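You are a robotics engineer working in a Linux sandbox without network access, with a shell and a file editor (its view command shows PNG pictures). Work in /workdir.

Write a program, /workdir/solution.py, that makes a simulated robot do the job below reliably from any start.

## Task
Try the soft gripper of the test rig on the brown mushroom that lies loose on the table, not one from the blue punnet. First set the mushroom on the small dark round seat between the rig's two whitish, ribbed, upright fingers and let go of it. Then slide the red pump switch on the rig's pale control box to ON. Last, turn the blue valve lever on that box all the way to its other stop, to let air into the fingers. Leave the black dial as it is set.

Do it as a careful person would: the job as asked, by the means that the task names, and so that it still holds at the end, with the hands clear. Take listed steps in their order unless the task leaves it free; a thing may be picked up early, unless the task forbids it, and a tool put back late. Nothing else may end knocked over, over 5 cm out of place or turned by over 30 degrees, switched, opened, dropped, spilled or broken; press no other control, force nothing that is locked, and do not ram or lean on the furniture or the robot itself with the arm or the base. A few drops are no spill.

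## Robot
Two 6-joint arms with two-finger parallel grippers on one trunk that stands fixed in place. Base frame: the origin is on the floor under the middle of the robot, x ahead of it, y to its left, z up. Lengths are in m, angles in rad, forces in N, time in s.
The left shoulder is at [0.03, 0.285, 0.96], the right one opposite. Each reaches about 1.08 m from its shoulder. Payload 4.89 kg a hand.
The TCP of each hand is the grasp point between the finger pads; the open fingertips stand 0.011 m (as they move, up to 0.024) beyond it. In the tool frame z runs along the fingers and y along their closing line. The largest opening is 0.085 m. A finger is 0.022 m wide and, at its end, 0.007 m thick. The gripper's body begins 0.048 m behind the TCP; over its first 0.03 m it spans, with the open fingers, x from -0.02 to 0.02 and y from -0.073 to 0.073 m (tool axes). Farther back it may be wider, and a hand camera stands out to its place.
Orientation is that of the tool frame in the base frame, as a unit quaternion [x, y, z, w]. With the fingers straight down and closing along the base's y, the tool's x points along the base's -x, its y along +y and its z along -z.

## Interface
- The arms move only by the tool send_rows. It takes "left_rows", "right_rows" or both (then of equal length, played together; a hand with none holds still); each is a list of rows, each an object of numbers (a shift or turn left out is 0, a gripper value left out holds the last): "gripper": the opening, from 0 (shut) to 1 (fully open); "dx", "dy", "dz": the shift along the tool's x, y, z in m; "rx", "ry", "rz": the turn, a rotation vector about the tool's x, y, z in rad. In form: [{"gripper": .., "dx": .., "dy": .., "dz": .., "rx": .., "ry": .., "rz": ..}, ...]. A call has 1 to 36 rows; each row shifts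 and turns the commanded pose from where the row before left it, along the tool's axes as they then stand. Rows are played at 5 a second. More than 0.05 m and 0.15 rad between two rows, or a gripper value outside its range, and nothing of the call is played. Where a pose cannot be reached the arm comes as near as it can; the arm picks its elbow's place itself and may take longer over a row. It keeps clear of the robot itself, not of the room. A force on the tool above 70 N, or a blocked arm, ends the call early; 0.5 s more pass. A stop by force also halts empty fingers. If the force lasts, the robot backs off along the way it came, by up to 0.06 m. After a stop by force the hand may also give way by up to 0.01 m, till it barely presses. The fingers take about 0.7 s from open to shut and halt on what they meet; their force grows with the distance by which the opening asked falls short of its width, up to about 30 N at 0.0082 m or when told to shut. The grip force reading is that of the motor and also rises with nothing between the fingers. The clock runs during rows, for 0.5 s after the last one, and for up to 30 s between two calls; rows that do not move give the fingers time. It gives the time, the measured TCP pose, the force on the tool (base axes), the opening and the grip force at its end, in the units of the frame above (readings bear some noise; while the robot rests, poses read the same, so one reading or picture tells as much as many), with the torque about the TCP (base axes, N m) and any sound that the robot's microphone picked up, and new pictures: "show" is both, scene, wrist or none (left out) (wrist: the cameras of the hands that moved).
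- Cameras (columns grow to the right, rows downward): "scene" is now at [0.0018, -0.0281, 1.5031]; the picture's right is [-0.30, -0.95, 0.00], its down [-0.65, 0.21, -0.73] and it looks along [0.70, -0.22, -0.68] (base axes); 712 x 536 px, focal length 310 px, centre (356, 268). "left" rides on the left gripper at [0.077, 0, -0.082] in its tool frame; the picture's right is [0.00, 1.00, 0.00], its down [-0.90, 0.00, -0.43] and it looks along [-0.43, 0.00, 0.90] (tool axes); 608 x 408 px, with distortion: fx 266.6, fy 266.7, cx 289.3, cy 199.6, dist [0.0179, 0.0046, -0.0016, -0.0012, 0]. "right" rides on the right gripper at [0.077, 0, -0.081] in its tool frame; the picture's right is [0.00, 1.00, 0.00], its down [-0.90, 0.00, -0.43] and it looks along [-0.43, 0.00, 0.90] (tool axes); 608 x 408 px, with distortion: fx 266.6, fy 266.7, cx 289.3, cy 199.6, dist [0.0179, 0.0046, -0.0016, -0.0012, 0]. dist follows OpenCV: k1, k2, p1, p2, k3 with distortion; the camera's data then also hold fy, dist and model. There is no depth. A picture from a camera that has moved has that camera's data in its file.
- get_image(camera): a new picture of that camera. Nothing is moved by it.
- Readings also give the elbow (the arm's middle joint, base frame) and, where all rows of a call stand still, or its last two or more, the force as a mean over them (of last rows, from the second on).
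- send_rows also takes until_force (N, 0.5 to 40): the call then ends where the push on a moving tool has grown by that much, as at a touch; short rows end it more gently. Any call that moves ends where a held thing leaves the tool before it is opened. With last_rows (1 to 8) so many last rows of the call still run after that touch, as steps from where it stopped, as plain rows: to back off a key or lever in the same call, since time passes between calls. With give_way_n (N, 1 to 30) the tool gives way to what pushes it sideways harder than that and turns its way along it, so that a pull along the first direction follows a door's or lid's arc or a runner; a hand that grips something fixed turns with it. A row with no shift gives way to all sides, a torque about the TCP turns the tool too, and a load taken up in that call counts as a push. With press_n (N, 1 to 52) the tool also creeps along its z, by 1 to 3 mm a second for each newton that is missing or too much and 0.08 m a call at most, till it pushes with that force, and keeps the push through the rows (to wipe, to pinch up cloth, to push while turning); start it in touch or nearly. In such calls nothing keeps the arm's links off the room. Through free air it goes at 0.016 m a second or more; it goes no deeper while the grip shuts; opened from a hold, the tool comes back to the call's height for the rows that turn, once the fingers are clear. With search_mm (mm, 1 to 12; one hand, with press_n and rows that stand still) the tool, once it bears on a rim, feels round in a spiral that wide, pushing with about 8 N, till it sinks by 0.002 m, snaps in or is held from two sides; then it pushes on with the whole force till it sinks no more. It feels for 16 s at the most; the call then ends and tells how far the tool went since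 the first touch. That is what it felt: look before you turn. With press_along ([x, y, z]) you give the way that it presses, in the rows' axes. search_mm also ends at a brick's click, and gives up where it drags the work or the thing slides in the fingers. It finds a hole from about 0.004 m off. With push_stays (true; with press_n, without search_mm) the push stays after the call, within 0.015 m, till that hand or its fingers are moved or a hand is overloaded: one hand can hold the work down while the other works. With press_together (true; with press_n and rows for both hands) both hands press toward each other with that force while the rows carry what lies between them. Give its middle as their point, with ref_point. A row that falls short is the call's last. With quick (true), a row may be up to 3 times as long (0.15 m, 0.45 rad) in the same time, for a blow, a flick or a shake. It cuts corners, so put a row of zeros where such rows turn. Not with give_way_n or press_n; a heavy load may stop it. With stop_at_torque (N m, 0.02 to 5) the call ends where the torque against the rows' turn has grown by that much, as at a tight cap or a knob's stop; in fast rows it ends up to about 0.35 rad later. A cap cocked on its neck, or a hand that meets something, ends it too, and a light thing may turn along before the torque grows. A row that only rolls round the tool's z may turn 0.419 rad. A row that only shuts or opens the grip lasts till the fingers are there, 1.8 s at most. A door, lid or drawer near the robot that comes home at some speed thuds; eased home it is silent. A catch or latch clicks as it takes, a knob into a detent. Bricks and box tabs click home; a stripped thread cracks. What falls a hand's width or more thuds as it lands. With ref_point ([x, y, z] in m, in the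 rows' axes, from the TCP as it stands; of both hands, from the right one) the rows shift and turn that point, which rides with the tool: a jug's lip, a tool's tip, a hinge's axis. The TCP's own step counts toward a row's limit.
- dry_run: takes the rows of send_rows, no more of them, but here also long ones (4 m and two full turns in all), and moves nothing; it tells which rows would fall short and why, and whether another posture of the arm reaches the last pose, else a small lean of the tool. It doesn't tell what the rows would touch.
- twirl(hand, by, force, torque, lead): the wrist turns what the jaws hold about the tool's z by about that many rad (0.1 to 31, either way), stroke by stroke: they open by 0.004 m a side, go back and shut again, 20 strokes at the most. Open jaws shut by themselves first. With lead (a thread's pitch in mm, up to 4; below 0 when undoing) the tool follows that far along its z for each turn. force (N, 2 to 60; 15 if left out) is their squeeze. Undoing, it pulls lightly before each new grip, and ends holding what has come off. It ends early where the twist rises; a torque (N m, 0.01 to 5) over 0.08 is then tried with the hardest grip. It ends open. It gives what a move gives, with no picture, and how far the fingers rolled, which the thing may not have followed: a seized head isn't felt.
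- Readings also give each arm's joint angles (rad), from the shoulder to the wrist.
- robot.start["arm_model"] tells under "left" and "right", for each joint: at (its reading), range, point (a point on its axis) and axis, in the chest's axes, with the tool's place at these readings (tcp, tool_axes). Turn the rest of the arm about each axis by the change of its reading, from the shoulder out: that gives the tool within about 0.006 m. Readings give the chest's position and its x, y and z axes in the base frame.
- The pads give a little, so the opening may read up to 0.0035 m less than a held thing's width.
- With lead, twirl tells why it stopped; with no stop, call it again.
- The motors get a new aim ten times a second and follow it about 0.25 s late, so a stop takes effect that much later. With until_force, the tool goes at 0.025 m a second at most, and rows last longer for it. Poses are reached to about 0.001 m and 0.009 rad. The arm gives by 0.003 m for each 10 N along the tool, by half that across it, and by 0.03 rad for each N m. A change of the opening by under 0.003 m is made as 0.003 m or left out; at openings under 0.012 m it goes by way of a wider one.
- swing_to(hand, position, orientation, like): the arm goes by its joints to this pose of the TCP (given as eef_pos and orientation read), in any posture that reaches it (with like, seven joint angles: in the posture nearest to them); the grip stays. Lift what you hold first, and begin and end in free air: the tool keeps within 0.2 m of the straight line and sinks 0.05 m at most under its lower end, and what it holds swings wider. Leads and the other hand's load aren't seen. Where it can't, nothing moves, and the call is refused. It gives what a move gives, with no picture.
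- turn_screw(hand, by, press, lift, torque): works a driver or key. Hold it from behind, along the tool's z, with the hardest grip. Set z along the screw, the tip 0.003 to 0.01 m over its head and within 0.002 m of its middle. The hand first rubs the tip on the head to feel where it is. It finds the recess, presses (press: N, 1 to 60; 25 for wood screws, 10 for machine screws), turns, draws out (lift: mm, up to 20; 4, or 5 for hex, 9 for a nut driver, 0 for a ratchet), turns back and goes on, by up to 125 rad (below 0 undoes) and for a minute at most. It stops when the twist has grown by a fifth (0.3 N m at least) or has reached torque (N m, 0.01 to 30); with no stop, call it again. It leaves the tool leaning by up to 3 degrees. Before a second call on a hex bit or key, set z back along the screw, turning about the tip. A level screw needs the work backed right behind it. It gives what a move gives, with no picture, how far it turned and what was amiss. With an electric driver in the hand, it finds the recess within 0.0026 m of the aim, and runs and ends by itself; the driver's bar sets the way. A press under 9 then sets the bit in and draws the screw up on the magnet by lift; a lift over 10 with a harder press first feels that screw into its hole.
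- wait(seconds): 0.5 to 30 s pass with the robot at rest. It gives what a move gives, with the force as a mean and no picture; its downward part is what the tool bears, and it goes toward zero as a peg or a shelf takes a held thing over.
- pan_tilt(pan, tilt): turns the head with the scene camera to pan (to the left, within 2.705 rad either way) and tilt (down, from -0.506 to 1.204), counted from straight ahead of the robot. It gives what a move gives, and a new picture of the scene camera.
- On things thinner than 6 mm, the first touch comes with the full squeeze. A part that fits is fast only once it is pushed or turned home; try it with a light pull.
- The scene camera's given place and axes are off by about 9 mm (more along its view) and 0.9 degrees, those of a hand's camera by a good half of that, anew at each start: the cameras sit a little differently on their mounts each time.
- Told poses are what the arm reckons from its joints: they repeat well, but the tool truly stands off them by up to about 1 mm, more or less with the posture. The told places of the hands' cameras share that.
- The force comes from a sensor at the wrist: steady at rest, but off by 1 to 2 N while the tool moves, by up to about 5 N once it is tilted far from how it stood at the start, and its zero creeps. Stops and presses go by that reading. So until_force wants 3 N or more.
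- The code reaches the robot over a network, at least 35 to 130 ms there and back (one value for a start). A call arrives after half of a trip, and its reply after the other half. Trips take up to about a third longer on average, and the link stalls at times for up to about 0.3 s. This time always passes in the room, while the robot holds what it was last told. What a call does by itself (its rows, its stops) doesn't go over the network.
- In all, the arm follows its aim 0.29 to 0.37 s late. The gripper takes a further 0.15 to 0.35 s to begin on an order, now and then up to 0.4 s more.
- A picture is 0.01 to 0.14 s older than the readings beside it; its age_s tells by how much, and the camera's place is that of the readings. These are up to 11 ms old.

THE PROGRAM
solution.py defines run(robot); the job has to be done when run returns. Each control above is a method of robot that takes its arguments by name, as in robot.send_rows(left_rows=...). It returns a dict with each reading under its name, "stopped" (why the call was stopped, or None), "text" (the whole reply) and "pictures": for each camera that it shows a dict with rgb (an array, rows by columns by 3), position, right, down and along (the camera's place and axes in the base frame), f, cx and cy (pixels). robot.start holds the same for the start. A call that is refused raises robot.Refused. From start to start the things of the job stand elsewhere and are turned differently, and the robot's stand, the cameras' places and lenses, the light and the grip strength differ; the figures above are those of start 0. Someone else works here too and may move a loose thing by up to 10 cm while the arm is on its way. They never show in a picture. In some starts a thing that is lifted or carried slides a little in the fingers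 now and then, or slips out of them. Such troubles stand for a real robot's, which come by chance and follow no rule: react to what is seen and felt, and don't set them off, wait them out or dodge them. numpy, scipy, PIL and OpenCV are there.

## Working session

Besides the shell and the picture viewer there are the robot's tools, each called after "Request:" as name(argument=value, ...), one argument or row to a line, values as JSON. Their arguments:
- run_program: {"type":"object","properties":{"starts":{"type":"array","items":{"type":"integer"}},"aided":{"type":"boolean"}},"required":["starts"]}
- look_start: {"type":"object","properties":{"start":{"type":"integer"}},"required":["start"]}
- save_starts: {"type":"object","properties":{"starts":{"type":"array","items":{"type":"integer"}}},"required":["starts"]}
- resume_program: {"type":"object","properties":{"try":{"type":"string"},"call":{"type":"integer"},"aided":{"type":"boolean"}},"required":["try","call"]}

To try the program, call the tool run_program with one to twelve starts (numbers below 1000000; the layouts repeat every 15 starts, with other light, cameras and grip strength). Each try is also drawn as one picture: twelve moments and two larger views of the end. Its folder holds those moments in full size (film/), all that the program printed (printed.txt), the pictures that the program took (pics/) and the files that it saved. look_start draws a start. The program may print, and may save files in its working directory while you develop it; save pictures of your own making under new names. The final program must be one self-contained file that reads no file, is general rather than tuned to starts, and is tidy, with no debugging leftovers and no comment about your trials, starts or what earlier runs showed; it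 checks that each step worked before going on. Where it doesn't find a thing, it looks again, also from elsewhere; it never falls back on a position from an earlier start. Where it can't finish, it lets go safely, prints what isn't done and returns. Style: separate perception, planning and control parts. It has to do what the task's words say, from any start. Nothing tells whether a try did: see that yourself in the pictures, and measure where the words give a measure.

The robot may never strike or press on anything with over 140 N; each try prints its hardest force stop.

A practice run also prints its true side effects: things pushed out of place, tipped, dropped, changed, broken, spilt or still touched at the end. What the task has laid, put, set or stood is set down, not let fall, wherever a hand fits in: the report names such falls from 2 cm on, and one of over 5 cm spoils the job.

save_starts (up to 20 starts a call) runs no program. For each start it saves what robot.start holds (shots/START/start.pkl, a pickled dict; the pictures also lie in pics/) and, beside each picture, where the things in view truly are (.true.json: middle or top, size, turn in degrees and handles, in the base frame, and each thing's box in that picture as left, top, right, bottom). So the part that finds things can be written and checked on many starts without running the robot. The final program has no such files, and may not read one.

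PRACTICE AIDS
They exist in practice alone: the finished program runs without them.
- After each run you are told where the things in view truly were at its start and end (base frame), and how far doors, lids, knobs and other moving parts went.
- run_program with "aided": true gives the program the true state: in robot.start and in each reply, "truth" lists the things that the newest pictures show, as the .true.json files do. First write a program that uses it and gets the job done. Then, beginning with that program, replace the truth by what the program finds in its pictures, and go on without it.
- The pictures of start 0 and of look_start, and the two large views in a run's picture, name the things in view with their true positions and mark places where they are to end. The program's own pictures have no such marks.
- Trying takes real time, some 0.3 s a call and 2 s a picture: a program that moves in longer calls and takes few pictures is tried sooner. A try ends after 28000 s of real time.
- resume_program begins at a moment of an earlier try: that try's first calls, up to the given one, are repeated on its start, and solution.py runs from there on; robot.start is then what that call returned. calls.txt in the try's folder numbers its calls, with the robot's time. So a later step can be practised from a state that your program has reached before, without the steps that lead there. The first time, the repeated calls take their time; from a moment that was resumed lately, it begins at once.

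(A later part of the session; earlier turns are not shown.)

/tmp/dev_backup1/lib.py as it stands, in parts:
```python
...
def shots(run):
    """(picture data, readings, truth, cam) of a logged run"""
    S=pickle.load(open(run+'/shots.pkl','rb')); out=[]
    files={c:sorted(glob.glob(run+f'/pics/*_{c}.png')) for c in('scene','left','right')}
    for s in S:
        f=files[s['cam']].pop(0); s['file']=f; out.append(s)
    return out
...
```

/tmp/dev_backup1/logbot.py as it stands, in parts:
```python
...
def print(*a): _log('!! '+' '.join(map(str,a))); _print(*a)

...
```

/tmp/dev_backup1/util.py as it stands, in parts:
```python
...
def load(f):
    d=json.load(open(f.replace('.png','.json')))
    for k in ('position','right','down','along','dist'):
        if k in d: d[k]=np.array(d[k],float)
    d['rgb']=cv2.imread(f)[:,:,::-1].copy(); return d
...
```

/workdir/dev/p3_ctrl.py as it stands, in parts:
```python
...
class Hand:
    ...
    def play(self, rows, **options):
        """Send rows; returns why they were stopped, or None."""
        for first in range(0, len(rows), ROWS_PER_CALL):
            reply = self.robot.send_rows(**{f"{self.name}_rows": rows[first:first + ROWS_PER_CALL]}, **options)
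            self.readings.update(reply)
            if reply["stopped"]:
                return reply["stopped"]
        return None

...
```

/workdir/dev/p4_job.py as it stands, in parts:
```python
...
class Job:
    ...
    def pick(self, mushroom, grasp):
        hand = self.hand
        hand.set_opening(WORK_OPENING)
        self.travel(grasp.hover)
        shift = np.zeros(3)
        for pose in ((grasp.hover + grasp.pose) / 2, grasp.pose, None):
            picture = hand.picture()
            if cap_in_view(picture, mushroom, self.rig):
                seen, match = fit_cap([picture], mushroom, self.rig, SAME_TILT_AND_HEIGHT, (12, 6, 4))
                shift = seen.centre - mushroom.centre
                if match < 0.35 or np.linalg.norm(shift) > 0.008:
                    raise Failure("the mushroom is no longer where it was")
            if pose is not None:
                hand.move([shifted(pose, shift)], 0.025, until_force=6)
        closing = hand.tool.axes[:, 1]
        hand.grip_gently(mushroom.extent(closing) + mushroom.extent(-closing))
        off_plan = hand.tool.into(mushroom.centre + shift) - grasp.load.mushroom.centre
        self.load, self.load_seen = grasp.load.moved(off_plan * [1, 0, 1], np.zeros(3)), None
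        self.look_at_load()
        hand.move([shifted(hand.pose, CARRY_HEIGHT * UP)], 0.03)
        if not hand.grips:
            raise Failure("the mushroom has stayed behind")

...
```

```bash
cd /workdir; grep -n "#" runs/011_start28/log.txt | grep -v get_image | sed "s/send_rows //; s/_rows'//; s/'//g; s/until_force/uf/" | cut -c1-200 | awk -F'#' '{print $2}' | sed -n '20,260p' | grep -v "^.*wait.*w=0.07" | cut -c1-170 | head -190
```

```text
28 {right: 19} t=67.5 p=[0.9252, -0.069, 0.9418] F=[-1.0, -0.2, -0.2] w=0.0725 g=0.0
31 {right: 3} t=72.2 p=[0.9251, -0.069, 0.9416] F=[-0.8, -0.1, 0.1] w=0.0725 g=0.1
32 {right: 21} t=77.1 p=[0.932, -0.0351, 0.8871] F=[-1.2, 0.2, 0.3] w=0.0725 g=0.0
35 {right: 9, uf: 6} t=80.9 p=[0.94, -0.0313, 0.8578] F=[-1.1, -0.2, -0.3] w=0.0725 g=0.1
38 {right: 9, uf: 6} t=84.8 p=[0.9471, -0.029, 0.8277] F=[-1.3, 0.0, 0.1] w=0.0725 g=0.2
41 {right: 3} t=88.0 p=[0.9471, -0.029, 0.8279] F=[-1.2, -0.2, 0.1] w=0.0512 g=0.0
42 {right: 3} t=90.0 p=[0.9469, -0.0291, 0.8282] F=[-1.0, 0.1, 0.3] w=0.0527 g=0.1 | stopped in row 3 (right hand): the held thing left the tool; the commanded pose is no
43 wait {seconds: 0.5} t=91.2 p=[0.9468, -0.0291, 0.8282] F=[-1.0, 0.1, 0.1] w=0.0445 g=0.6
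44 {right: 3} t=93.7 p=[0.9466, -0.029, 0.8285] F=[-1.4, 0.4, 0.3] w=0.0415 g=2.5 | stopped in row 3 (right hand): the held thing left the tool; the commanded pose is now
45 wait {seconds: 0.5} t=94.8 p=[0.9466, -0.029, 0.8286] F=[-1.0, 0.3, 0.5] w=0.0415 g=1.7
46 {right: 3} t=96.7 p=[0.9466, -0.029, 0.8285] F=[-1.0, 0.2, 0.2] w=0.072 g=0.0
47 {right: 8} t=99.0 p=[0.9329, -0.0365, 0.8865] F=[-1.2, 0.0, 0.2] w=0.072 g=0.1
48 {right: 9} t=101.7 p=[0.9153, -0.0079, 0.9444] F=[-1.0, -0.3, -0.7] w=0.072 g=0.0
51 {right: 16} t=107.2 p=[0.9045, -0.0308, 0.9412] F=[-0.5, 0.5, 0.2] w=0.072 g=0.1
54 {right: 12} t=112.5 p=[0.8614, 0.0157, 0.9082] F=[-1.7, -0.1, -1.3] w=0.072 g=0.1
57 {right: 3} t=117.2 p=[0.8613, 0.0156, 0.9082] F=[-1.6, 0.0, -1.3] w=0.072 g=0.0
58 {right: 29} t=123.8 p=[0.9334, -0.0327, 0.8836] F=[-0.9, 0.0, 0.1] w=0.072 g=0.1
61 {right: 9, uf: 6} t=127.6 p=[0.9451, -0.0313, 0.8542] F=[-0.8, 0.0, 0.3] w=0.072 g=0.1
64 {right: 9, uf: 6} t=131.4 p=[0.954, -0.0268, 0.8251] F=[-0.7, 0.2, 0.6] w=0.072 g=0.1
67 {right: 3} t=134.5 p=[0.9539, -0.0266, 0.8243] F=[-1.1, 0.1, 0.0] w=0.0508 g=0.1
68 {right: 3} t=136.2 p=[0.9538, -0.0269, 0.8252] F=[-1.3, -0.2, -0.2] w=0.044 g=0.0
69 wait {seconds: 0.5} t=137.3 p=[0.9538, -0.0269, 0.8252] F=[-1.1, -0.2, -0.1] w=0.044 g=0.1
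70 {right: 3} t=139.6 p=[0.9543, -0.0269, 0.825] F=[-1.0, 0.5, 0.5] w=0.0413 g=1.3 | stopped in row 3 (right hand): the held thing left the tool; the commanded pose is no
71 wait {seconds: 0.5} t=140.7 p=[0.9543, -0.0269, 0.825] F=[-0.5, -0.2, 0.6] w=0.0413 g=1.4
72 {right: 3} t=142.6 p=[0.9543, -0.0269, 0.825] F=[-1.1, 0.2, 0.0] w=0.072 g=0.1
73 {right: 8} t=144.9 p=[0.9395, -0.0324, 0.8828] F=[-0.7, -0.3, -0.4] w=0.072 g=0.0
74 {right: 9} t=147.7 p=[0.9457, -0.0632, 0.9415] F=[-0.6, -0.1, -0.5] w=0.072 g=0.1
77 {right: 16} t=153.2 p=[0.917, -0.0636, 0.9414] F=[-0.8, -0.1, -0.1] w=0.072 g=0.0
80 {right: 12} t=158.5 p=[0.9261, -0.1227, 0.9074] F=[-0.5, 0.4, 0.5] w=0.072 g=0.1
83 {right: 3} t=163.0 p=[0.9262, -0.1227, 0.9075] F=[-0.7, 0.4, 0.6] w=0.072 g=0.0
84 {right: 29} t=169.7 p=[0.9333, -0.0356, 0.8845] F=[-1.1, 0.2, 0.0] w=0.072 g=0.2
87 {right: 9, uf: 6} t=173.5 p=[0.9424, -0.0339, 0.8558] F=[-0.8, 0.1, -0.2] w=0.072 g=0.1
90 {right: 9, uf: 6} t=177.3 p=[0.9498, -0.031, 0.8272] F=[-1.0, 0.2, -0.3] w=0.072 g=0.1
93 {right: 3} t=180.6 p=[0.9499, -0.0311, 0.8274] F=[-1.1, 0.0, -0.1] w=0.0508 g=0.0
94 {right: 3} t=182.3 p=[0.9499, -0.0311, 0.8274] F=[-0.7, 0.0, 0.2] w=0.044 g=0.1
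95 wait {seconds: 0.5} t=183.4 p=[0.9499, -0.0311, 0.8274] F=[-0.9, 0.0, -0.1] w=0.044 g=0.2
96 {right: 3} t=184.8 p=[0.9499, -0.0311, 0.8275] F=[-0.9, -0.1, 0.3] w=0.0413 g=0.3
97 wait {seconds: 0.5} t=185.9 p=[0.9499, -0.0311, 0.8275] F=[-0.7, 0.1, 0.2] w=0.0415 g=0.9
98 {right: 3} t=187.8 p=[0.9499, -0.0311, 0.8275] F=[-0.7, 0.0, 0.2] w=0.072 g=0.0
99 {right: 8} t=190.2 p=[0.9363, -0.0377, 0.8854] F=[-1.0, -0.2, 0.1] w=0.072 g=0.0
100 {right: 9} t=192.9 p=[0.9431, -0.0657, 0.9422] F=[-0.8, 0.2, -0.1] w=0.072 g=0.0
103 {right: 16} t=198.4 p=[0.9184, -0.0642, 0.942] F=[-0.7, -0.7, -0.2] w=0.072 g=0.0
106 {right: 12} t=203.8 p=[0.9301, -0.1275, 0.9069] F=[-0.2, 0.6, 0.4] w=0.072 g=0.1
109 {right: 3} t=208.4 p=[0.9299, -0.1272, 0.907] F=[0.1, 0.6, 0.2] w=0.072 g=0.0
110 {right: 29} t=215.1 p=[0.9344, -0.037, 0.8824] F=[-1.2, -0.3, 0.1] w=0.072 g=0.1
113 {right: 9, uf: 6} t=219.0 p=[0.9469, -0.0344, 0.8536] F=[-1.3, -0.1, -0.4] w=0.072 g=0.1
116 {right: 9, uf: 6} t=222.8 p=[0.955, -0.0306, 0.8249] F=[-0.9, 0.1, 0.1] w=0.072 g=0.0
119 {right: 3} t=226.1 p=[0.955, -0.0306, 0.8253] F=[-0.9, -0.1, 0.0] w=0.0512 g=0.1
120 {right: 3} t=227.8 p=[0.955, -0.0306, 0.8253] F=[-1.2, 0.0, 0.0] w=0.044 g=0.1
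121 wait {seconds: 0.5} t=228.9 p=[0.955, -0.0306, 0.8253] F=[-1.0, 0.0, 0.0] w=0.044 g=0.1
122 {right: 3} t=230.2 p=[0.955, -0.0306, 0.8253] F=[-0.9, -0.2, -0.1] w=0.0415 g=0.5
123 wait {seconds: 0.5} t=231.3 p=[0.955, -0.0306, 0.8253] F=[-1.0, 0.0, 0.2] w=0.0415 g=0.7
124 {right: 3} t=233.3 p=[0.955, -0.0306, 0.8253] F=[-1.3, -0.1, 0.3] w=0.0725 g=0.1
125 {right: 8} t=235.6 p=[0.9401, -0.0362, 0.8828] F=[-0.7, 0.2, -0.8] w=0.0725 g=0.0
126 {right: 9} t=238.3 p=[0.9466, -0.0681, 0.9409] F=[-0.9, 0.2, -0.1] w=0.0725 g=0.1
129 {right: 16} t=243.8 p=[0.9216, -0.069, 0.9418] F=[-1.1, -0.3, -0.2] w=0.0725 g=0.1
132 {right: 12} t=249.2 p=[0.9298, -0.1261, 0.9076] F=[0.1, 0.7, 0.7] w=0.0725 g=0.1
135 {right: 3} t=253.8 p=[0.9298, -0.126, 0.9075] F=[-0.2, 0.6, 0.6] w=0.0725 g=0.0
136 {right: 29} t=260.5 p=[0.9347, -0.0393, 0.8843] F=[-1.0, -0.5, -0.1] w=0.0725 g=0.1
139 {right: 9, uf: 6} t=264.4 p=[0.9457, -0.0356, 0.8542] F=[-0.8, 0.2, -0.1] w=0.0725 g=0.1
142 {right: 8, uf: 6} t=268.0 p=[0.9547, -0.0324, 0.8261] F=[-1.3, -0.1, 0.2] w=0.0725 g=0.0
145 {right: 3} t=271.0 p=[0.9548, -0.0323, 0.8264] F=[-1.3, -0.4, 0.2] w=0.0505 g=0.0
146 {right: 3} t=272.7 p=[0.9548, -0.0323, 0.8264] F=[-1.2, -0.3, 0.1] w=0.0432 g=0.1
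147 wait {seconds: 0.5} t=273.8 p=[0.9548, -0.0323, 0.8264] F=[-1.2, -0.2, -0.1] w=0.0432 g=0.1
148 {right: 3} t=275.2 p=[0.9548, -0.0324, 0.8265] F=[-1.3, -0.3, 0.1] w=0.0413 g=1.8
149 wait {seconds: 0.5} t=276.3 p=[0.9548, -0.0323, 0.8265] F=[-1.1, -0.3, 0.5] w=0.0413 g=1.8
150 {right: 3} t=278.0 p=[0.9548, -0.0323, 0.8265] F=[-1.2, 0.0, -0.2] w=0.072 g=0.0
151 {right: 8} t=280.3 p=[0.94, -0.0385, 0.8835] F=[-1.1, 0.0, -0.4] w=0.072 g=0.1
152 {right: 9} t=283.0 p=[0.9465, -0.0691, 0.9432] F=[-0.5, -0.1, -0.3] w=0.072 g=0.0
155 {right: 16} t=288.5 p=[0.9212, -0.0687, 0.9412] F=[-0.8, -0.3, -0.2] w=0.072 g=0.0
158 {right: 12} t=293.7 p=[0.93, -0.1263, 0.9079] F=[0.1, 0.3, 0.8] w=0.072 g=0.1
161 {right: 3} t=298.5 p=[0.93, -0.1262, 0.9078] F=[-0.2, 0.3, 0.6] w=0.072 g=0.1
162 {right: 29} t=305.2 p=[0.9361, -0.0405, 0.8846] F=[-1.1, 0.1, -0.2] w=0.072 g=0.1
165 {right: 9, uf: 6} t=309.0 p=[0.9463, -0.0383, 0.8555] F=[-0.8, -0.5, 0.1] w=0.072 g=0.0
168 {right: 9, uf: 6} t=312.8 p=[0.9549, -0.0346, 0.826] F=[-1.3, 0.1, 0.1] w=0.072 g=0.0
171 {right: 3} t=316.1 p=[0.9549, -0.0346, 0.8261] F=[-1.0, 0.0, -0.2] w=0.0508 g=0.0
172 {right: 3} t=317.8 p=[0.9549, -0.0346, 0.8261] F=[-1.3, 0.4, 0.0] w=0.044 g=0.5
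173 wait {seconds: 0.5} t=318.9 p=[0.9549, -0.0346, 0.8261] F=[-1.3, 0.3, 0.0] w=0.044 g=0.0
174 {right: 3} t=320.2 p=[0.9549, -0.0346, 0.8262] F=[-1.1, -0.1, -0.2] w=0.0413 g=1.1
175 wait {seconds: 0.5} t=321.3 p=[0.9549, -0.0346, 0.8262] F=[-1.3, 0.0, 0.1] w=0.0413 g=0.8
176 {right: 3} t=323.2 p=[0.9549, -0.0346, 0.8262] F=[-1.3, 0.2, 0.0] w=0.072 g=0.1
177 {right: 8} t=325.6 p=[0.94, -0.0403, 0.8835] F=[-1.2, -0.4, -0.4] w=0.072 g=0.1
178 {right: 9} t=328.3 p=[0.9465, -0.0708, 0.9421] F=[-1.0, 0.0, -0.4] w=0.072 g=0.0
181 {right: 16} t=333.8 p=[0.9219, -0.0679, 0.9415] F=[-1.1, -0.1, -0.2] w=0.072 g=0.0
184 {right: 12} t=339.2 p=[0.9298, -0.127, 0.9073] F=[-0.3, 0.2, 0.5] w=0.072 g=0.1
187 {right: 3} t=343.8 p=[0.9299, -0.127, 0.9072] F=[-0.5, 0.4, 0.4] w=0.072 g=0.0
188 {right: 30} t=350.8 p=[0.938, -0.044, 0.8853] F=[-1.0, -0.5, -0.3] w=0.072 g=0.1
191 {right: 9, uf: 6} t=354.6 p=[0.9493, -0.0407, 0.8546] F=[-1.2, -0.4, 0.6] w=0.072 g=0.0
194 {right: 8, uf: 6} t=358.3 p=[0.9547, -0.0356, 0.8258] F=[-1.4, 0.0, -0.1] w=0.072 g=0.0
197 {right: 3} t=361.5 p=[0.9548, -0.0357, 0.8259] F=[-1.5, -0.2, -0.1] w=0.0512 g=0.0
198 {right: 3} t=363.2 p=[0.9548, -0.0357, 0.826] F=[-1.4, -0.1, -0.2] w=0.044 g=0.1
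199 wait {seconds: 0.5} t=364.3 p=[0.9548, -0.0357, 0.8259] F=[-1.2, 0.0, 0.0] w=0.044 g=0.0
200 {right: 3} t=365.6 p=[0.9548, -0.0357, 0.826] F=[-1.5, 0.0, -0.2] w=0.0413 g=2.1
201 wait {seconds: 0.5} t=366.8 p=[0.9548, -0.0357, 0.826] F=[-1.4, -0.2, 0.4] w=0.0413 g=2.0
202 wait {seconds: 0.5} t=367.9 p=[0.9548, -0.0357, 0.826] F=[-1.7, 0.1, 0.3] w=0.0413 g=2.1
204 {right: 5} t=369.8 p=[0.9548, -0.0358, 0.8416] F=[-1.2, -0.3, -0.9] w=0.0413 g=1.5
205 {right: 12} t=373.0 p=[0.7948, 0.0676, 0.845] F=[-0.8, 0.2, -0.2] w=0.0413 g=1.5
206 wait {seconds: 0.5} t=374.1 p=[0.7948, 0.0674, 0.8451] F=[-0.8, -0.4, 0.2] w=0.0413 g=1.2
208 {right: 3} t=375.6 p=[0.7948, 0.0674, 0.8451] F=[-0.4, -0.3, 0.1] w=0.0413 g=1.5
209 {right: 22, uf: 3} t=380.7 p=[0.7951, 0.0669, 0.8259] F=[-0.4, -0.7, 2.9] w=0.0413 g=1.7
210 {right: 3} t=382.5 p=[0.795, 0.0668, 0.8251] F=[-0.5, -0.4, 0.9] w=0.05 g=0.0
211 {right: 3} t=384.2 p=[0.795, 0.0668, 0.825] F=[-0.6, 0.0, 0.6] w=0.072 g=0.2
212 {right: 8} t=386.5 p=[0.7897, 0.0521, 0.8827] F=[-0.2, -0.5, 0.5] w=0.072 g=0.1
213 {right: 4} t=388.2 p=[0.7948, 0.0662, 0.9476] F=[-0.6, -0.4, -0.2] w=0.072 g=0.0
216 {right: 12} t=393.0 p=[0.7899, 0.0673, 0.9506] F=[-1.2, -0.3, -0.2] w=0.072 g=0.1
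219 {right: 16} t=399.1 p=[0.82, 0.0038, 0.9323] F=[0.5, -0.2, 1.5] w=0.072 g=0.0
222 {right: 23} t=406.7 p=[0.7883, 0.0576, 0.9508] F=[-0.8, -0.1, 0.4] w=0.072 g=0.0
225 {right: 12} t=412.0 p=[0.7906, 0.0686, 0.9519] F=[-1.0, -0.9, -0.3] w=0.072 g=0.0
228 {right: 14} t=417.7 p=[0.8198, 0.0035, 0.9316] F=[-0.2, 0.1, 1.0] w=0.072 g=0.0
231 {right: 3} t=423.0 p=[0.8196, 0.0037, 0.9315] F=[0.1, 0.1, 1.0] w=0.072 g=0.1
232 {right: 12} t=426.1 p=[0.7924, 0.073, 0.8858] F=[-0.5, -0.3, 0.8] w=0.072 g=0.0
235 {right: 9, uf: 6} t=430.0 p=[0.7915, 0.0689, 0.856] F=[-0.2, -0.9, 0.4] w=0.072 g=0.0
238 {right: 9, uf: 6} t=433.8 p=[0.7929, 0.0657, 0.8249] F=[-0.8, -0.9, 0.1] w=0.072 g=0.0
241 {right: 3} t=436.8 p=[0.7929, 0.0658, 0.825] F=[0.0, -0.9, 0.6] w=0.0508 g=0.1
242 {right: 3} t=438.6 p=[0.7929, 0.0659, 0.8254] F=[-0.6, -0.3, 2.1] w=0.044 g=0.1
243 wait {seconds: 0.5} t=439.7 p=[0.7929, 0.0659, 0.8254] F=[-0.1, -0.4, 1.8] w=0.044 g=0.1
244 {right: 3} t=441.6 p=[0.7925, 0.0662, 0.8257] F=[-0.4, -0.6, 0.6] w=0.0415 g=2.7 | stopped in row 3 (right hand): the held thing left the tool; the commanded pose is 
245 wait {seconds: 0.5} t=442.7 p=[0.7926, 0.0662, 0.8256] F=[-0.2, -1.3, 0.2] w=0.0413 g=2.3
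246 wait {seconds: 0.5} t=443.8 p=[0.7926, 0.0662, 0.8256] F=[-0.3, -1.1, 0.4] w=0.0413 g=1.8
248 {right: 5} t=445.8 p=[0.7926, 0.066, 0.8414] F=[-0.5, -0.6, -0.3] w=0.0413 g=1.6
249 {right: 22} t=450.9 p=[0.7966, 0.0669, 0.8445] F=[0.4, 0.8, 0.4] w=0.0413 g=1.4
250 wait {seconds: 0.5} t=452.0 p=[0.7967, 0.0668, 0.8445] F=[0.5, 0.7, 0.6] w=0.0413 g=1.8
252 {right: 22} t=457.3 p=[0.7968, 0.0673, 0.8451] F=[0.9, 0.6, 0.6] w=0.0413 g=2.0
253 {right: 22, uf: 3} t=462.5 p=[0.7975, 0.0675, 0.8272] F=[0.4, 0.8, 1.7] w=0.0413 g=1.4 | stopped in row 22 (right hand): the force on the tool changed by as much as w
254 {right: 3} t=464.2 p=[0.7975, 0.0675, 0.8272] F=[0.2, 0.7, 1.1] w=0.0495 g=0.0
255 {right: 3} t=466.2 p=[0.7975, 0.0675, 0.8272] F=[0.4, 0.9, 1.0] w=0.0727 g=0.0
256 {right: 8} t=468.5 p=[0.8026, 0.0363, 0.8781] F=[0.4, 0.9, 0.4] w=0.0727 g=0.1
257 {right: 17} t=472.9 p=[0.7806, 0.0456, 0.9455] F=[-0.2, -0.5, 0.4] w=0.0727 g=0.0
260 {right: 19} t=479.0 p=[0.7942, 0.0761, 0.9513] F=[-1.4, -0.6, 0.1] w=0.0727 g=0.0
263 {right: 9} t=483.6 p=[0.8309, 0.0339, 0.942] F=[-0.4, -0.1, 0.9] w=0.0727 g=0.1
266 {right: 3} t=489.1 p=[0.8309, 0.034, 0.9421] F=[-0.4, -0.1, 1.0] w=0.0727 g=0.1
267 {right: 8} t=491.4 p=[0.7954, 0.0726, 0.8854] F=[-0.4, -0.8, 0.7] w=0.0727 g=0.1
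270 {right: 9, uf: 6} t=495.2 p=[0.7983, 0.0723, 0.8555] F=[-0.4, -0.4, 0.5] w=0.0727 g=0.1
273 {right: 9, uf: 6} t=499.2 p=[0.8014, 0.0734, 0.8249] F=[-0.4, -0.2, 0.9] w=0.0727 g=0.0
276 {right: 3} t=502.2 p=[0.8015, 0.0734, 0.8251] F=[-0.2, -0.2, 0.9] w=0.0508 g=0.0
277 {right: 3} t=503.9 p=[0.8014, 0.0735, 0.8251] F=[-0.5, -0.2, 1.2] w=0.0447 g=2.6
278 wait {seconds: 0.5} t=505.0 p=[0.8014, 0.0735, 0.8251] F=[-0.6, -0.1, 0.8] w=0.0447 g=2.3
279 wait {seconds: 0.5} t=506.2 p=[0.8014, 0.0735, 0.8251] F=[-0.3, -0.1, 1.1] w=0.0447 g=2.6
281 {right: 5} t=508.1 p=[0.8014, 0.0733, 0.8409] F=[-0.5, -0.6, -0.3] w=0.0447 g=2.9
282 {right: 16} t=512.1 p=[0.6677, 0.0312, 0.898] F=[-0.5, -0.3, 0.6] w=0.0447 g=2.7
283 wait {seconds: 0.5} t=513.2 p=[0.6677, 0.0314, 0.8978] F=[-0.4, -0.2, 0.4] w=0.0447 g=2.5
285 {right: 3} t=514.7 p=[0.6687, 0.0324, 0.8977] F=[-0.8, -0.6, 0.3] w=0.0447 g=2.7
286 {right: 21, uf: 3} t=519.6 p=[0.6671, 0.0308, 0.8791] F=[-0.1, -0.7, 1.1] w=0.0447 g=2.6
287 {right: 3} t=521.5 p=[0.6671, 0.0308, 0.8791] F=[-0.2, -0.8, 0.5] w=0.0527 g=0.1
288 {right: 3} t=523.3 p=[0.6671, 0.0308, 0.8791] F=[-0.4, -0.8, 0.4] w=0.0727 g=0.0
289 {right: 8} t=525.6 p=[0.6644, 0.034, 0.9383] F=[-0.3, -0.8, 0.3] w=0.0727 g=0.1
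290 {right: 4} t=527.3 p=[0.6875, 0.0054, 0.999] F=[-0.3, -0.7, 0.6] w=0.0727 g=0.1
293 {right: 14} t=532.4 p=[0.6585, 0.0281, 1.0058] F=[-0.7, -0.5, 0.5] w=0.0727 g=0.0
296 {right: 3} t=538.3 p=[0.6584, 0.0282, 1.0059] F=[-0.9, -0.4, 0.4] w=0.0 g=23.1
297 {right: 8} t=540.6 p=[0.6253, -0.1217, 0.9481] F=[0.0, -0.6, 1.1] w=0.0 g=23.6
298 {right: 10, uf: 5} t=543.4 p=[0.6252, -0.1221, 0.9174] F=[-0.2, -0.3, 0.5] w=0.0 g=23.1
299 {right: 9, uf: 7} t=545.9 p=[0.6117, -0.1352, 0.9181] F=[0.1, -0.4, 0.2] w=0.0 g=23.6 | heard: click
300 {right: 16, uf: 5} t=548.5 p=[0.6102, -0.1366, 0.9182] F=[0.4, 0.1, 0.3] w=0.0 g=23.2 | stopped in row 10 (right hand): the force on the tool changed by as much as wa
301 {right: 8} t=550.9 p=[0.612, -0.1336, 0.9475] F=[-0.3, -0.4, 0.6] w=0.0 g=23.2
302 {right: 4} t=552.6 p=[0.6351, -0.1222, 0.9951] F=[-1.0, -0.6, 0.3] w=0.0 g=22.6
303 wait {seconds: 0.5} t=553.7 p=[0.635, -0.1223, 0.9948] F=[-0.9, -0.5, 0.2] w=0.0 g=23.6
305 {right: 3} t=561.0 p=[0.635, -0.1223, 0.9949] F=[-0.4, -0.5, 0.5] w=0.0 g=23.4
306 {right: 21} t=566.0 p=[0.518, -0.0642, 0.9485] F=[0.0, -1.2, 1.1] w=0.0 g=23.7
307 {right: 10, uf: 5} t=568.7 p=[0.5184, -0.0645, 0.9178] F=[-0.8, -0.8, 0.8] w=0.0 g=23.6
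308 {right: 21, uf: 7} t=573.6 p=[0.5095, -0.0176, 0.9179] F=[0.3, -0.7, 0.8] w=0.0 g=23.1 | heard: click
309 {right: 17, uf: 5} t=576.4 p=[0.5071, -0.0167, 0.9181] F=[1.7, -0.7, 0.5] w=0.0 g=23.5 | heard: click | stopped in row 11 (right hand): the force on the tool changed 
310 {right: 8} t=578.8 p=[0.5108, -0.0176, 0.9476] F=[-0.4, -0.5, 0.7] w=0.0 g=23.6
311 {right: 7} t=581.1 p=[0.5048, -0.0215, 1.002] F=[1.4, -0.7, 0.9] w=0.0 g=23.4
312 wait {seconds: 0.5} t=582.2 p=[0.5047, -0.0216, 1.0017] F=[0.8, -0.2, 0.8] w=0.0 g=23.5
314 {right: 6} t=584.5 p=[0.6358, 0.0446, 1.0025] F=[-0.4, -0.6, 0.6] w=0.0 g=23.2
315 wait {seconds: 0.5} t=585.6 p=[0.6362, 0.0444, 1.0022] F=[-0.5, -0.6, 0.3] w=0.0 g=23.0
317 {right: 23} t=591.2 p=[0.3984, -0.5198, 1.3292] F=[-0.3, -0.1, 0.6] w=0.0 g=23.3
```

View /workdir/runs/011_start28/film.png

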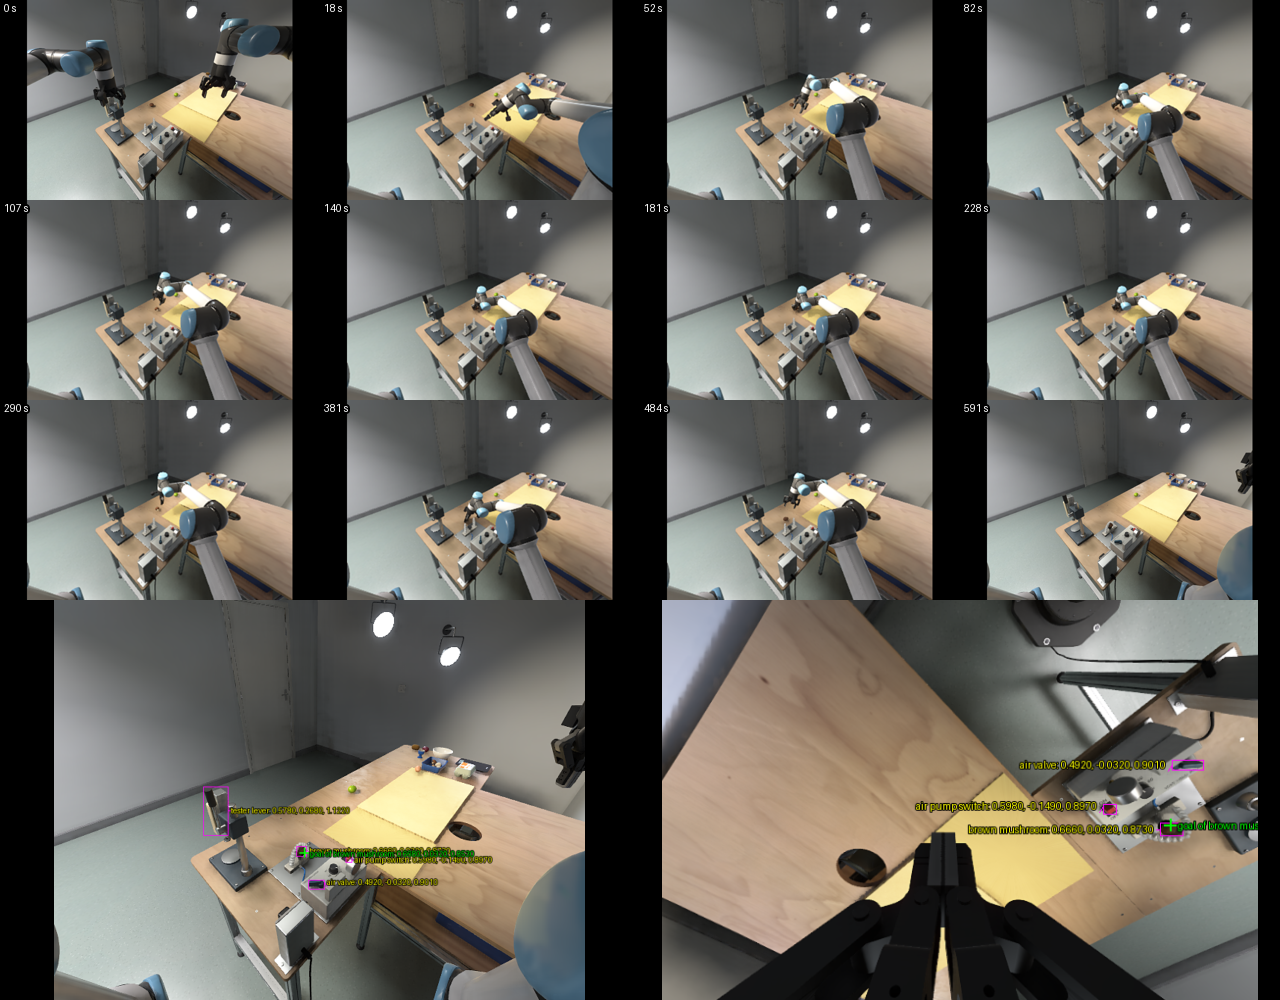

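```bash
cd /workdir; python3 -c "
import pickle
s=pickle.load(open('runs/011_start28/shots.pkl','rb'))
last=None
for x in s:
    m=x['truth'].get('brown mushroom')
    if m and x['n'] in (s[3]['n'],s[-1]['n']): print(x['n'],m)
print([x['n'] for x in s])
print(s[-1]['truth'].keys())
"; ls runs/011_start28/pics | head -100 | tr '\n' ' '; cat dev/mont.py; sed -n '40,47p' runs/011_start28/calls.txt; grep -n "#42 \|#44 " runs/011_start28/log.txt
```

```text
3 {'name': 'brown mushroom', 'centre': [1.023, 0.027, 0.819], 'size': [0.049, 0.048, 0.038], 'yaw': -4.0, 'tilt': 0, 'foot_top_z': [0.8, 0.838]}
316 {'name': 'brown mushroom', 'centre': [0.666, 0.032, 0.873], 'size': [0.049, 0.048, 0.038], 'yaw': 49.0, 'tilt': 0, 'foot_top_z': [0.854, 0.892]}
[0, 0, 0, 3, 6, 9, 12, 15, 18, 23, 27, 30, 34, 37, 40, 50, 53, 56, 60, 63, 66, 76, 79, 82, 86, 89, 92, 102, 105, 108, 112, 115, 118, 128, 131, 134, 138, 141, 144, 154, 157, 160, 164, 167, 170, 180, 183, 186, 190, 193, 196, 203, 207, 215, 218, 221, 224, 227, 230, 234, 237, 240, 247, 251, 259, 262, 265, 269, 272, 275, 280, 284, 292, 295, 304, 313, 316]
dict_keys(['brown mushroom', 'seat between the soft fingers', 'air pump switch', 'air valve', 'tester lever', 'force gauge', 'right soft finger tip', 'finger rig plug', 'right soft finger upper link', 'right soft finger lower link', 'right soft finger root', 'left soft finger tip', 'finger rig cord', 'left soft finger upper link', 'pressure regulator', 'air hose', 'left soft finger lower link', 'left soft finger root', 'small foam sheet', 'lime', 'gauge needle'])
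000_left.json 000_left.png 000_right.json 000_right.png 000_scene.json 000_scene.png 004_scene.json 004_scene.png 008_right.json 008_right.png 012_right.json 012_right.png 016_right.json 016_right.png 020_right.json 020_right.png 024_right.json 024_right.png 031_right.json 031_right.png 036_right.json 036_right.png 040_right.json 040_right.png 045_right.json 045_right.png 048_right.json 048_right.png 052_right.json 052_right.png 065_right.json 065_right.png 069_right.json 069_right.png 073_right.json 073_right.png 078_right.json 078_right.png 081_right.json 081_right.png 085_right.json 085_right.png 097_right.json 097_right.png 100_right.json 100_right.png 104_right.json 104_right.png 109_right.json 109_right.png 112_right.json 112_right.png 115_right.json 115_right.png 127_right.json 127_right.png 130_right.json 130_right.png 134_right.json 134_right.png 139_right.json 139_right.png 142_right.json 142_right.png 145_right.json 145_right.png 156_right.json 156_right.png 160_right.json 160_right.png 163_right.json 163_right.png 168_right.json 168_right.png 171_right.json 171_right.png 174_right.json 174_right.png 185_right.json 185_right.png 188_right.json 188_right.png 192_right.json 192_right.png 197_right.json 197_right.png 200_right.json 200_right.png 203_right.json 203_right.png 214_right.json 214_right.png 217_right.json 217_right.png 221_right.json 221_right.png 225_right.json 225_right.png 228_right.json 228_right.png import sys,cv2,numpy as np
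out=sys.argv[1]; cols=int(sys.argv[2]); fs=sys.argv[3:]
ims=[]
for f in fs:
    im=cv2.imread(f)
    if 'scene' not in f and 'film' not in f: im=cv2.rotate(im,cv2.ROTATE_180)
    im=im.copy()
    cv2.putText(im,f.replace('runs/','').replace('pics/','')[-30:],(3,14),0,0.5,(0,255,255),1)
    ims.append(im)
H=max(i.shape[0] for i in ims);W=max(i.shape[1] for i in ims)
rows=-(-len(ims)//cols)
M=np.zeros((rows*H,cols*W,3),np.uint8)
for k,i in enumerate(ims): M[k//cols*H:k//cols*H+i.shape[0],k%cols*W:k%cols*W+i.shape[1]]=i
cv2.imwrite(out,M)
40 86.0 s get_image
41 88.0 s send_rows
42 90.0 s send_rows
43 91.2 s wait
44 93.7 s send_rows
45 94.8 s wait
46 96.7 s send_rows
47 99.0 s send_rows
69:  #42 send_rows {'right_rows': 3} t=90.0 p=[0.9469, -0.0291, 0.8282] F=[-1.0, 0.1, 0.3] w=0.0527 g=0.1 | stopped in row 3 (right hand): the held thing left the tool; the commanded pose is now the measured one
71:  #44 send_rows {'right_rows': 3} t=93.7 p=[0.9466, -0.029, 0.8285] F=[-1.4, 0.4, 0.3] w=0.0415 g=2.5 | stopped in row 3 (right hand): the held thing left the tool; the commanded pose is now the measured one
```

```bash
cd /workdir; cat dev/lib.py; cat > dev/crops.py <<'E'
import sys,pickle,glob,json,cv2,numpy as np
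run=sys.argv[1]; out=sys.argv[2]
s=pickle.load(open(f'runs/{run}/shots.pkl','rb'))[3:]
fs=sorted(glob.glob(f'runs/{run}/pics/*.png'))[3:]
lo,hi=(int(sys.argv[3]),int(sys.argv[4])) if len(sys.argv)>3 else (0,10**6)
ims=[]
for x,f in zip(s,fs):
    if x['cam']=='scene' or not lo<=x['n']<=hi: continue
    j=json.load(open(f[:-4]+'.json')); im=cv2.imread(f)
    m=x['truth'].get('brown mushroom')
    d=np.array(m['centre'])-j['position']; z=d@j['along']
    if z<0.02: continue
    u=j['cx']+j['f']*d@j['right']/z; v=j['cy']+j['f']*d@j['down']/z; r=j['f']*0.045/z
    if not(0<u<608 and 0<v<408): continue
    S=150
    M=np.array([[S/2/r,0,S/2-u*S/2/r],[0,S/2/r,S/2-v*S/2/r]])
    c=cv2.rotate(cv2.warpAffine(im,M,(S,S),flags=cv2.INTER_CUBIC),cv2.ROTATE_180).copy()
    cv2.putText(c,str(x['n']),(2,12),0,0.45,(0,255,255),1); ims.append(c)
cols=9; rows=-(-len(ims)//cols); M=np.zeros((rows*150,cols*150,3),np.uint8)
for k,i in enumerate(ims): M[k//cols*150:k//cols*150+150,k%cols*150:k%cols*150+150]=i
cv2.imwrite(out,M)
E
python3 dev/crops.py 011_start28 /tmp/c28.png
```

```text
import pickle,time,json,glob,sys
exec(compile(''.join(open(f'dev/{n}.py').read() for n in ('p0_head','p1_see','p2_plan','p3_ctrl','p4_job')),'parts','exec'))
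np.set_printoptions(suppress=True,linewidth=200)
def truth(s):
    T={}
    for c in ['scene','left','right']:
        for t in json.load(open(f'shots/{s}/pics/000_{c}.true.json'))['things']: T[t['name']]=t
    return T
def true_rig(T):
    se=T['seat between the soft fingers']; return Frame.upright(np.array(se['top'])-[0,0,0.053],np.radians(se['yaw']+90))
def start(s): return pickle.load(open(f'shots/{s}/start.pkl','rb'))
def tool_of(rd,h): return Frame(np.array(rd[h+'_eef_pos']),Rotation.from_quat(rd[h+'_orientation']).as_matrix())
def load(f):
    d=json.load(open(f.replace('.png','.json'))); d['rgb']=cv2.imread(f)[:,:,::-1].copy(); return d
def shots(run):
    """(picture data, readings, truth, cam) of a logged run"""
    S=pickle.load(open(run+'/shots.pkl','rb')); out=[]
    files={c:sorted(glob.glob(run+f'/pics/*_{c}.png')) for c in('scene','left','right')}
    for s in S:
        f=files[s['cam']].pop(0); s['file']=f; out.append(s)
    return out
def bright(d,g=0.6): return np.ascontiguousarray((255*(d['rgb'][:,:,::-1]/255.)**g).astype(np.uint8))
def draw(im,pic,parts,frame,mount,col=(0,255,0),S=1):
    for part in parts:
        pts,n=outline(pic,part,frame,mount); px=pic.project(frame.out(pts),mount)
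        for p,q in zip(px,n):
            p=(p+0.5)*S-0.5
            if np.all(np.abs(p)<5000): cv2.circle(im,tuple(np.round(p).astype(int)),0 if S==1 else 1,col,-1)
def hand_pic(s,mount=np.zeros(6)):
    d=load(s['file']); h=s['cam']; tool=tool_of(s['readings'],h)
    return Picture(d,mount,tool,finger_balls(tool,min(s['readings'][h+'_gripper_width'],0.085))),d
```

View /tmp/c28.png

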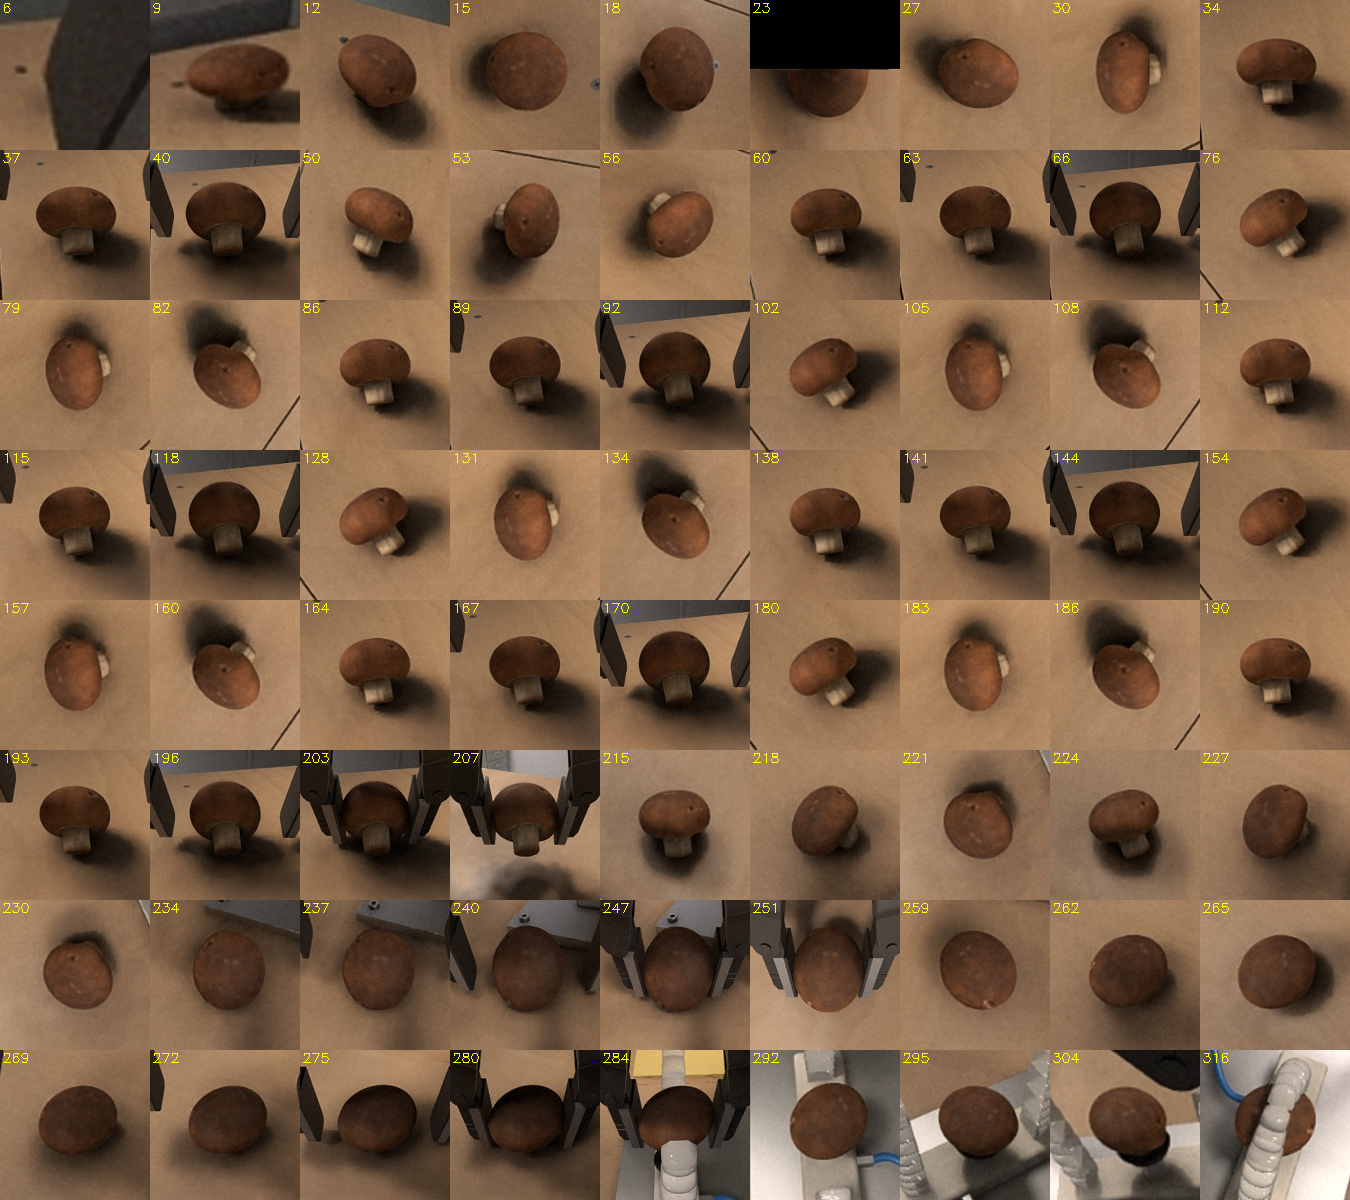

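```bash
cd /workdir; for r in runs/*/log.txt; do grep -H -B1 -A2 "left the tool" $r | grep "#" | grep -v get_image | sed "s/send_rows //; s/_rows'//; s/'//g; s/until_force/uf/; s/runs.//; s/.log.txt//" | cut -c1-175; done | grep -v start28 | head -70
```

```text
008_start3:  #33 {left: 36} t=56.4 p=[0.7511, 0.2512, 0.8443] F=[0.1, 0.7, 0.1] w=0.044 g=1.6 | stopped in row 7 (left hand): the held thing left the tool; the commanded pose 
008_start3-  #34 wait {seconds: 0.5} t=57.5 p=[0.751, 0.2509, 0.8443] F=[0.0, 0.5, 0.0] w=0.044 g=1.5
008_start3:  #72 {left: 32} t=128.0 p=[0.6307, -0.0501, 0.8496] F=[-0.9, -0.2, 0.7] w=0.0436 g=0.1 | stopped in row 32 (left hand): the held thing left the tool; the commanded
008_start3-  #73 wait {seconds: 0.5} t=129.1 p=[0.6307, -0.0501, 0.8496] F=[-1.2, -0.1, 0.2] w=0.0436 g=0.0
008_start7-  #32 {left: 36} t=69.4 p=[0.5931, -0.1103, 0.843] F=[0.5, 0.3, -1.2] w=0.0447 g=4.1
008_start7:  #33 {left: 13} t=72.5 p=[0.6974, -0.1495, 0.9024] F=[0.3, -0.1, -0.6] w=0.0433 g=0.2 | stopped in row 13 (left hand): the held thing left the tool; the commanded 
008_start7-  #34 wait {seconds: 0.5} t=73.7 p=[0.6976, -0.1497, 0.9024] F=[0.1, -0.3, -0.7] w=0.0433 g=0.0
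008_start7:  #226 {left: 36} t=464.1 p=[0.4185, -0.1766, 0.934] F=[-0.3, -0.8, -0.1] w=0.0428 g=0.1 | heard: thud | stopped in row 16 (left hand): the held thing left the tool
008_start7-  #227 wait {seconds: 0.5} t=465.2 p=[0.4185, -0.1766, 0.9338] F=[0.0, -0.9, -0.4] w=0.0428 g=0.0
008_start7:  #287 {left: 20} t=572.6 p=[0.635, -0.1407, 0.9532] F=[-0.9, -2.0, -0.5] w=0.0424 g=0.1 | heard: thud | stopped in row 16 (left hand): the held thing left the tool
008_start7-  #288 wait {seconds: 0.5} t=573.8 p=[0.6353, -0.1407, 0.9531] F=[-0.3, -0.8, -0.6] w=0.0424 g=0.0
008_start7:  #312 {left: 36} t=613.5 p=[0.6473, -0.1481, 0.9284] F=[-0.5, -1.3, -0.2] w=0.0437 g=0.2 | heard: thud | stopped in row 36 (left hand): the held thing left the too
008_start7-  #313 wait {seconds: 0.5} t=614.6 p=[0.6477, -0.1481, 0.9283] F=[-0.5, -1.7, -0.6] w=0.0437 g=0.1
009_start7-  #31 {left: 5} t=60.4 p=[0.5252, 0.1359, 0.8432] F=[0.5, -0.4, -1.2] w=0.0447 g=4.3
009_start7:  #32 {left: 23} t=63.0 p=[0.5722, -0.0186, 0.8428] F=[0.7, -0.5, -1.2] w=0.0437 g=0.6 | stopped in row 10 (left hand): the held thing left the tool; the commanded 
009_start7-  #33 wait {seconds: 0.5} t=64.2 p=[0.5723, -0.0186, 0.8429] F=[0.5, -0.2, -1.4] w=0.0437 g=1.1
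009_start8-  #31 {right: 5} t=52.0 p=[0.9741, -0.1708, 0.85] F=[-0.1, -0.2, 0.8] w=0.0456 g=4.3
009_start8:  #32 {right: 27} t=55.2 p=[0.7873, -0.0078, 0.8509] F=[0.2, 0.1, 1.4] w=0.0432 g=0.1 | stopped in row 14 (right hand): the held thing left the tool; the commanded 
009_start8-  #33 wait {seconds: 0.5} t=56.3 p=[0.7873, -0.0078, 0.8507] F=[0.2, -0.3, 0.9] w=0.0432 g=0.1
009_start8-  #59 {right: 5} t=91.7 p=[0.8128, -0.0329, 0.8487] F=[0.3, -0.7, 1.9] w=0.0456 g=7.1
009_start8:  #60 {right: 34} t=98.2 p=[0.649, 0.0771, 0.8916] F=[-0.5, -0.3, 0.2] w=0.0424 g=0.0 | stopped in row 30 (right hand): the held thing left the tool; the commanded 
009_start8-  #61 wait {seconds: 0.5} t=99.3 p=[0.6495, 0.0769, 0.8916] F=[-0.2, -0.2, 0.5] w=0.0424 g=0.0
010_start5-  #31 {left: 5} t=60.5 p=[0.8064, 0.3687, 0.8433] F=[-0.1, -1.2, -0.7] w=0.0455 g=6.4
010_start5:  #32 {left: 35} t=67.6 p=[0.6422, -0.1436, 0.8971] F=[0.1, -0.3, -0.5] w=0.0431 g=0.1 | stopped in row 32 (left hand): the held thing left the tool; the commanded 
010_start5-  #33 wait {seconds: 0.5} t=68.7 p=[0.6422, -0.1437, 0.8973] F=[-0.3, -0.6, -0.7] w=0.0431 g=0.1
010_start5-  #88 {left: 36} t=162.0 p=[0.6185, -0.0792, 0.8484] F=[0.1, -1.1, -0.4] w=0.0449 g=3.8
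010_start5:  #89 {left: 20} t=166.6 p=[0.6723, -0.1739, 0.9039] F=[0.4, -1.3, 0.0] w=0.0431 g=0.0 | stopped in row 20 (left hand): the held thing left the tool; the commanded 
010_start5-  #90 wait {seconds: 0.5} t=167.7 p=[0.6726, -0.1738, 0.9036] F=[0.9, -0.8, -0.1] w=0.0431 g=0.1
010_start5-  #122 {left: 5} t=244.0 p=[0.6836, -0.0968, 0.8554] F=[1.0, -0.6, -0.1] w=0.046 g=6.0
010_start5:  #123 {left: 25} t=248.7 p=[0.6256, -0.1251, 0.8859] F=[0.9, -1.0, -0.7] w=0.0431 g=0.1 | stopped in row 21 (left hand): the held thing left the tool; the commande
010_start5-  #124 wait {seconds: 0.5} t=249.8 p=[0.6258, -0.1255, 0.886] F=[0.4, -1.1, -0.4] w=0.0431 g=0.1
010_start5-  #153 {left: 5} t=298.1 p=[0.6116, -0.111, 0.8432] F=[0.9, -1.0, -0.3] w=0.0455 g=5.5
010_start5:  #154 {left: 27} t=302.3 p=[0.6051, -0.1093, 0.8429] F=[1.0, -1.1, 0.0] w=0.0431 g=0.0 | stopped in row 18 (left hand): the held thing left the tool; the commanded
010_start5-  #155 wait {seconds: 0.5} t=303.4 p=[0.6051, -0.1093, 0.8429] F=[1.2, -1.2, -0.2] w=0.0431 g=0.3
010_start5-  #181 {left: 5} t=339.7 p=[0.6049, -0.1095, 0.8429] F=[1.1, -1.7, -0.6] w=0.0455 g=5.5
010_start5:  #182 {left: 26} t=342.4 p=[0.6005, -0.1115, 0.8437] F=[0.3, -0.6, 0.2] w=0.0429 g=0.8 | stopped in row 11 (left hand): the held thing left the tool; the commanded
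010_start5-  #183 wait {seconds: 0.5} t=343.7 p=[0.6005, -0.1115, 0.8438] F=[0.1, -1.0, -0.1] w=0.0429 g=0.3
010_start5-  #204 {left: 3} t=377.3 p=[0.6006, -0.1093, 0.8254] F=[0.6, -1.6, 0.7] w=0.0508 g=0.1
010_start5:  #205 {left: 3} t=379.8 p=[0.6004, -0.1092, 0.825] F=[1.0, -0.7, 0.4] w=0.0513 g=1.8 | stopped in row 3 (left hand): the held thing left the tool; the commanded po
010_start5-  #206 wait {seconds: 0.5} t=380.9 p=[0.6005, -0.1092, 0.8252] F=[0.6, -0.8, 0.5] w=0.0444 g=2.5
010_start5-  #207 wait {seconds: 0.5} t=382.0 p=[0.6005, -0.1092, 0.8252] F=[0.7, -1.0, 0.3] w=0.0444 g=2.6
```

```bash
cd /workdir; cat > solution.py <<'E'
def run(robot):
    def p(t,r): print(t,r['time'],r['right_eef_pos'],r['right_contact_force'],r['right_gripper_width'],r['right_grip_force'],r['stopped'],[l for l in r['text'].split('\n') if 'heard' in l])
    p('start',robot.start)
    p('close',robot.send_rows(right_rows=[{'gripper':0.0436/0.085}]*3))
    p('wait',robot.wait(seconds=0.5))
    p('wait',robot.wait(seconds=0.5))
    p('open',robot.send_rows(right_rows=[{'gripper':0.072/0.085}]*3))
E
```

```text
(no output)
```

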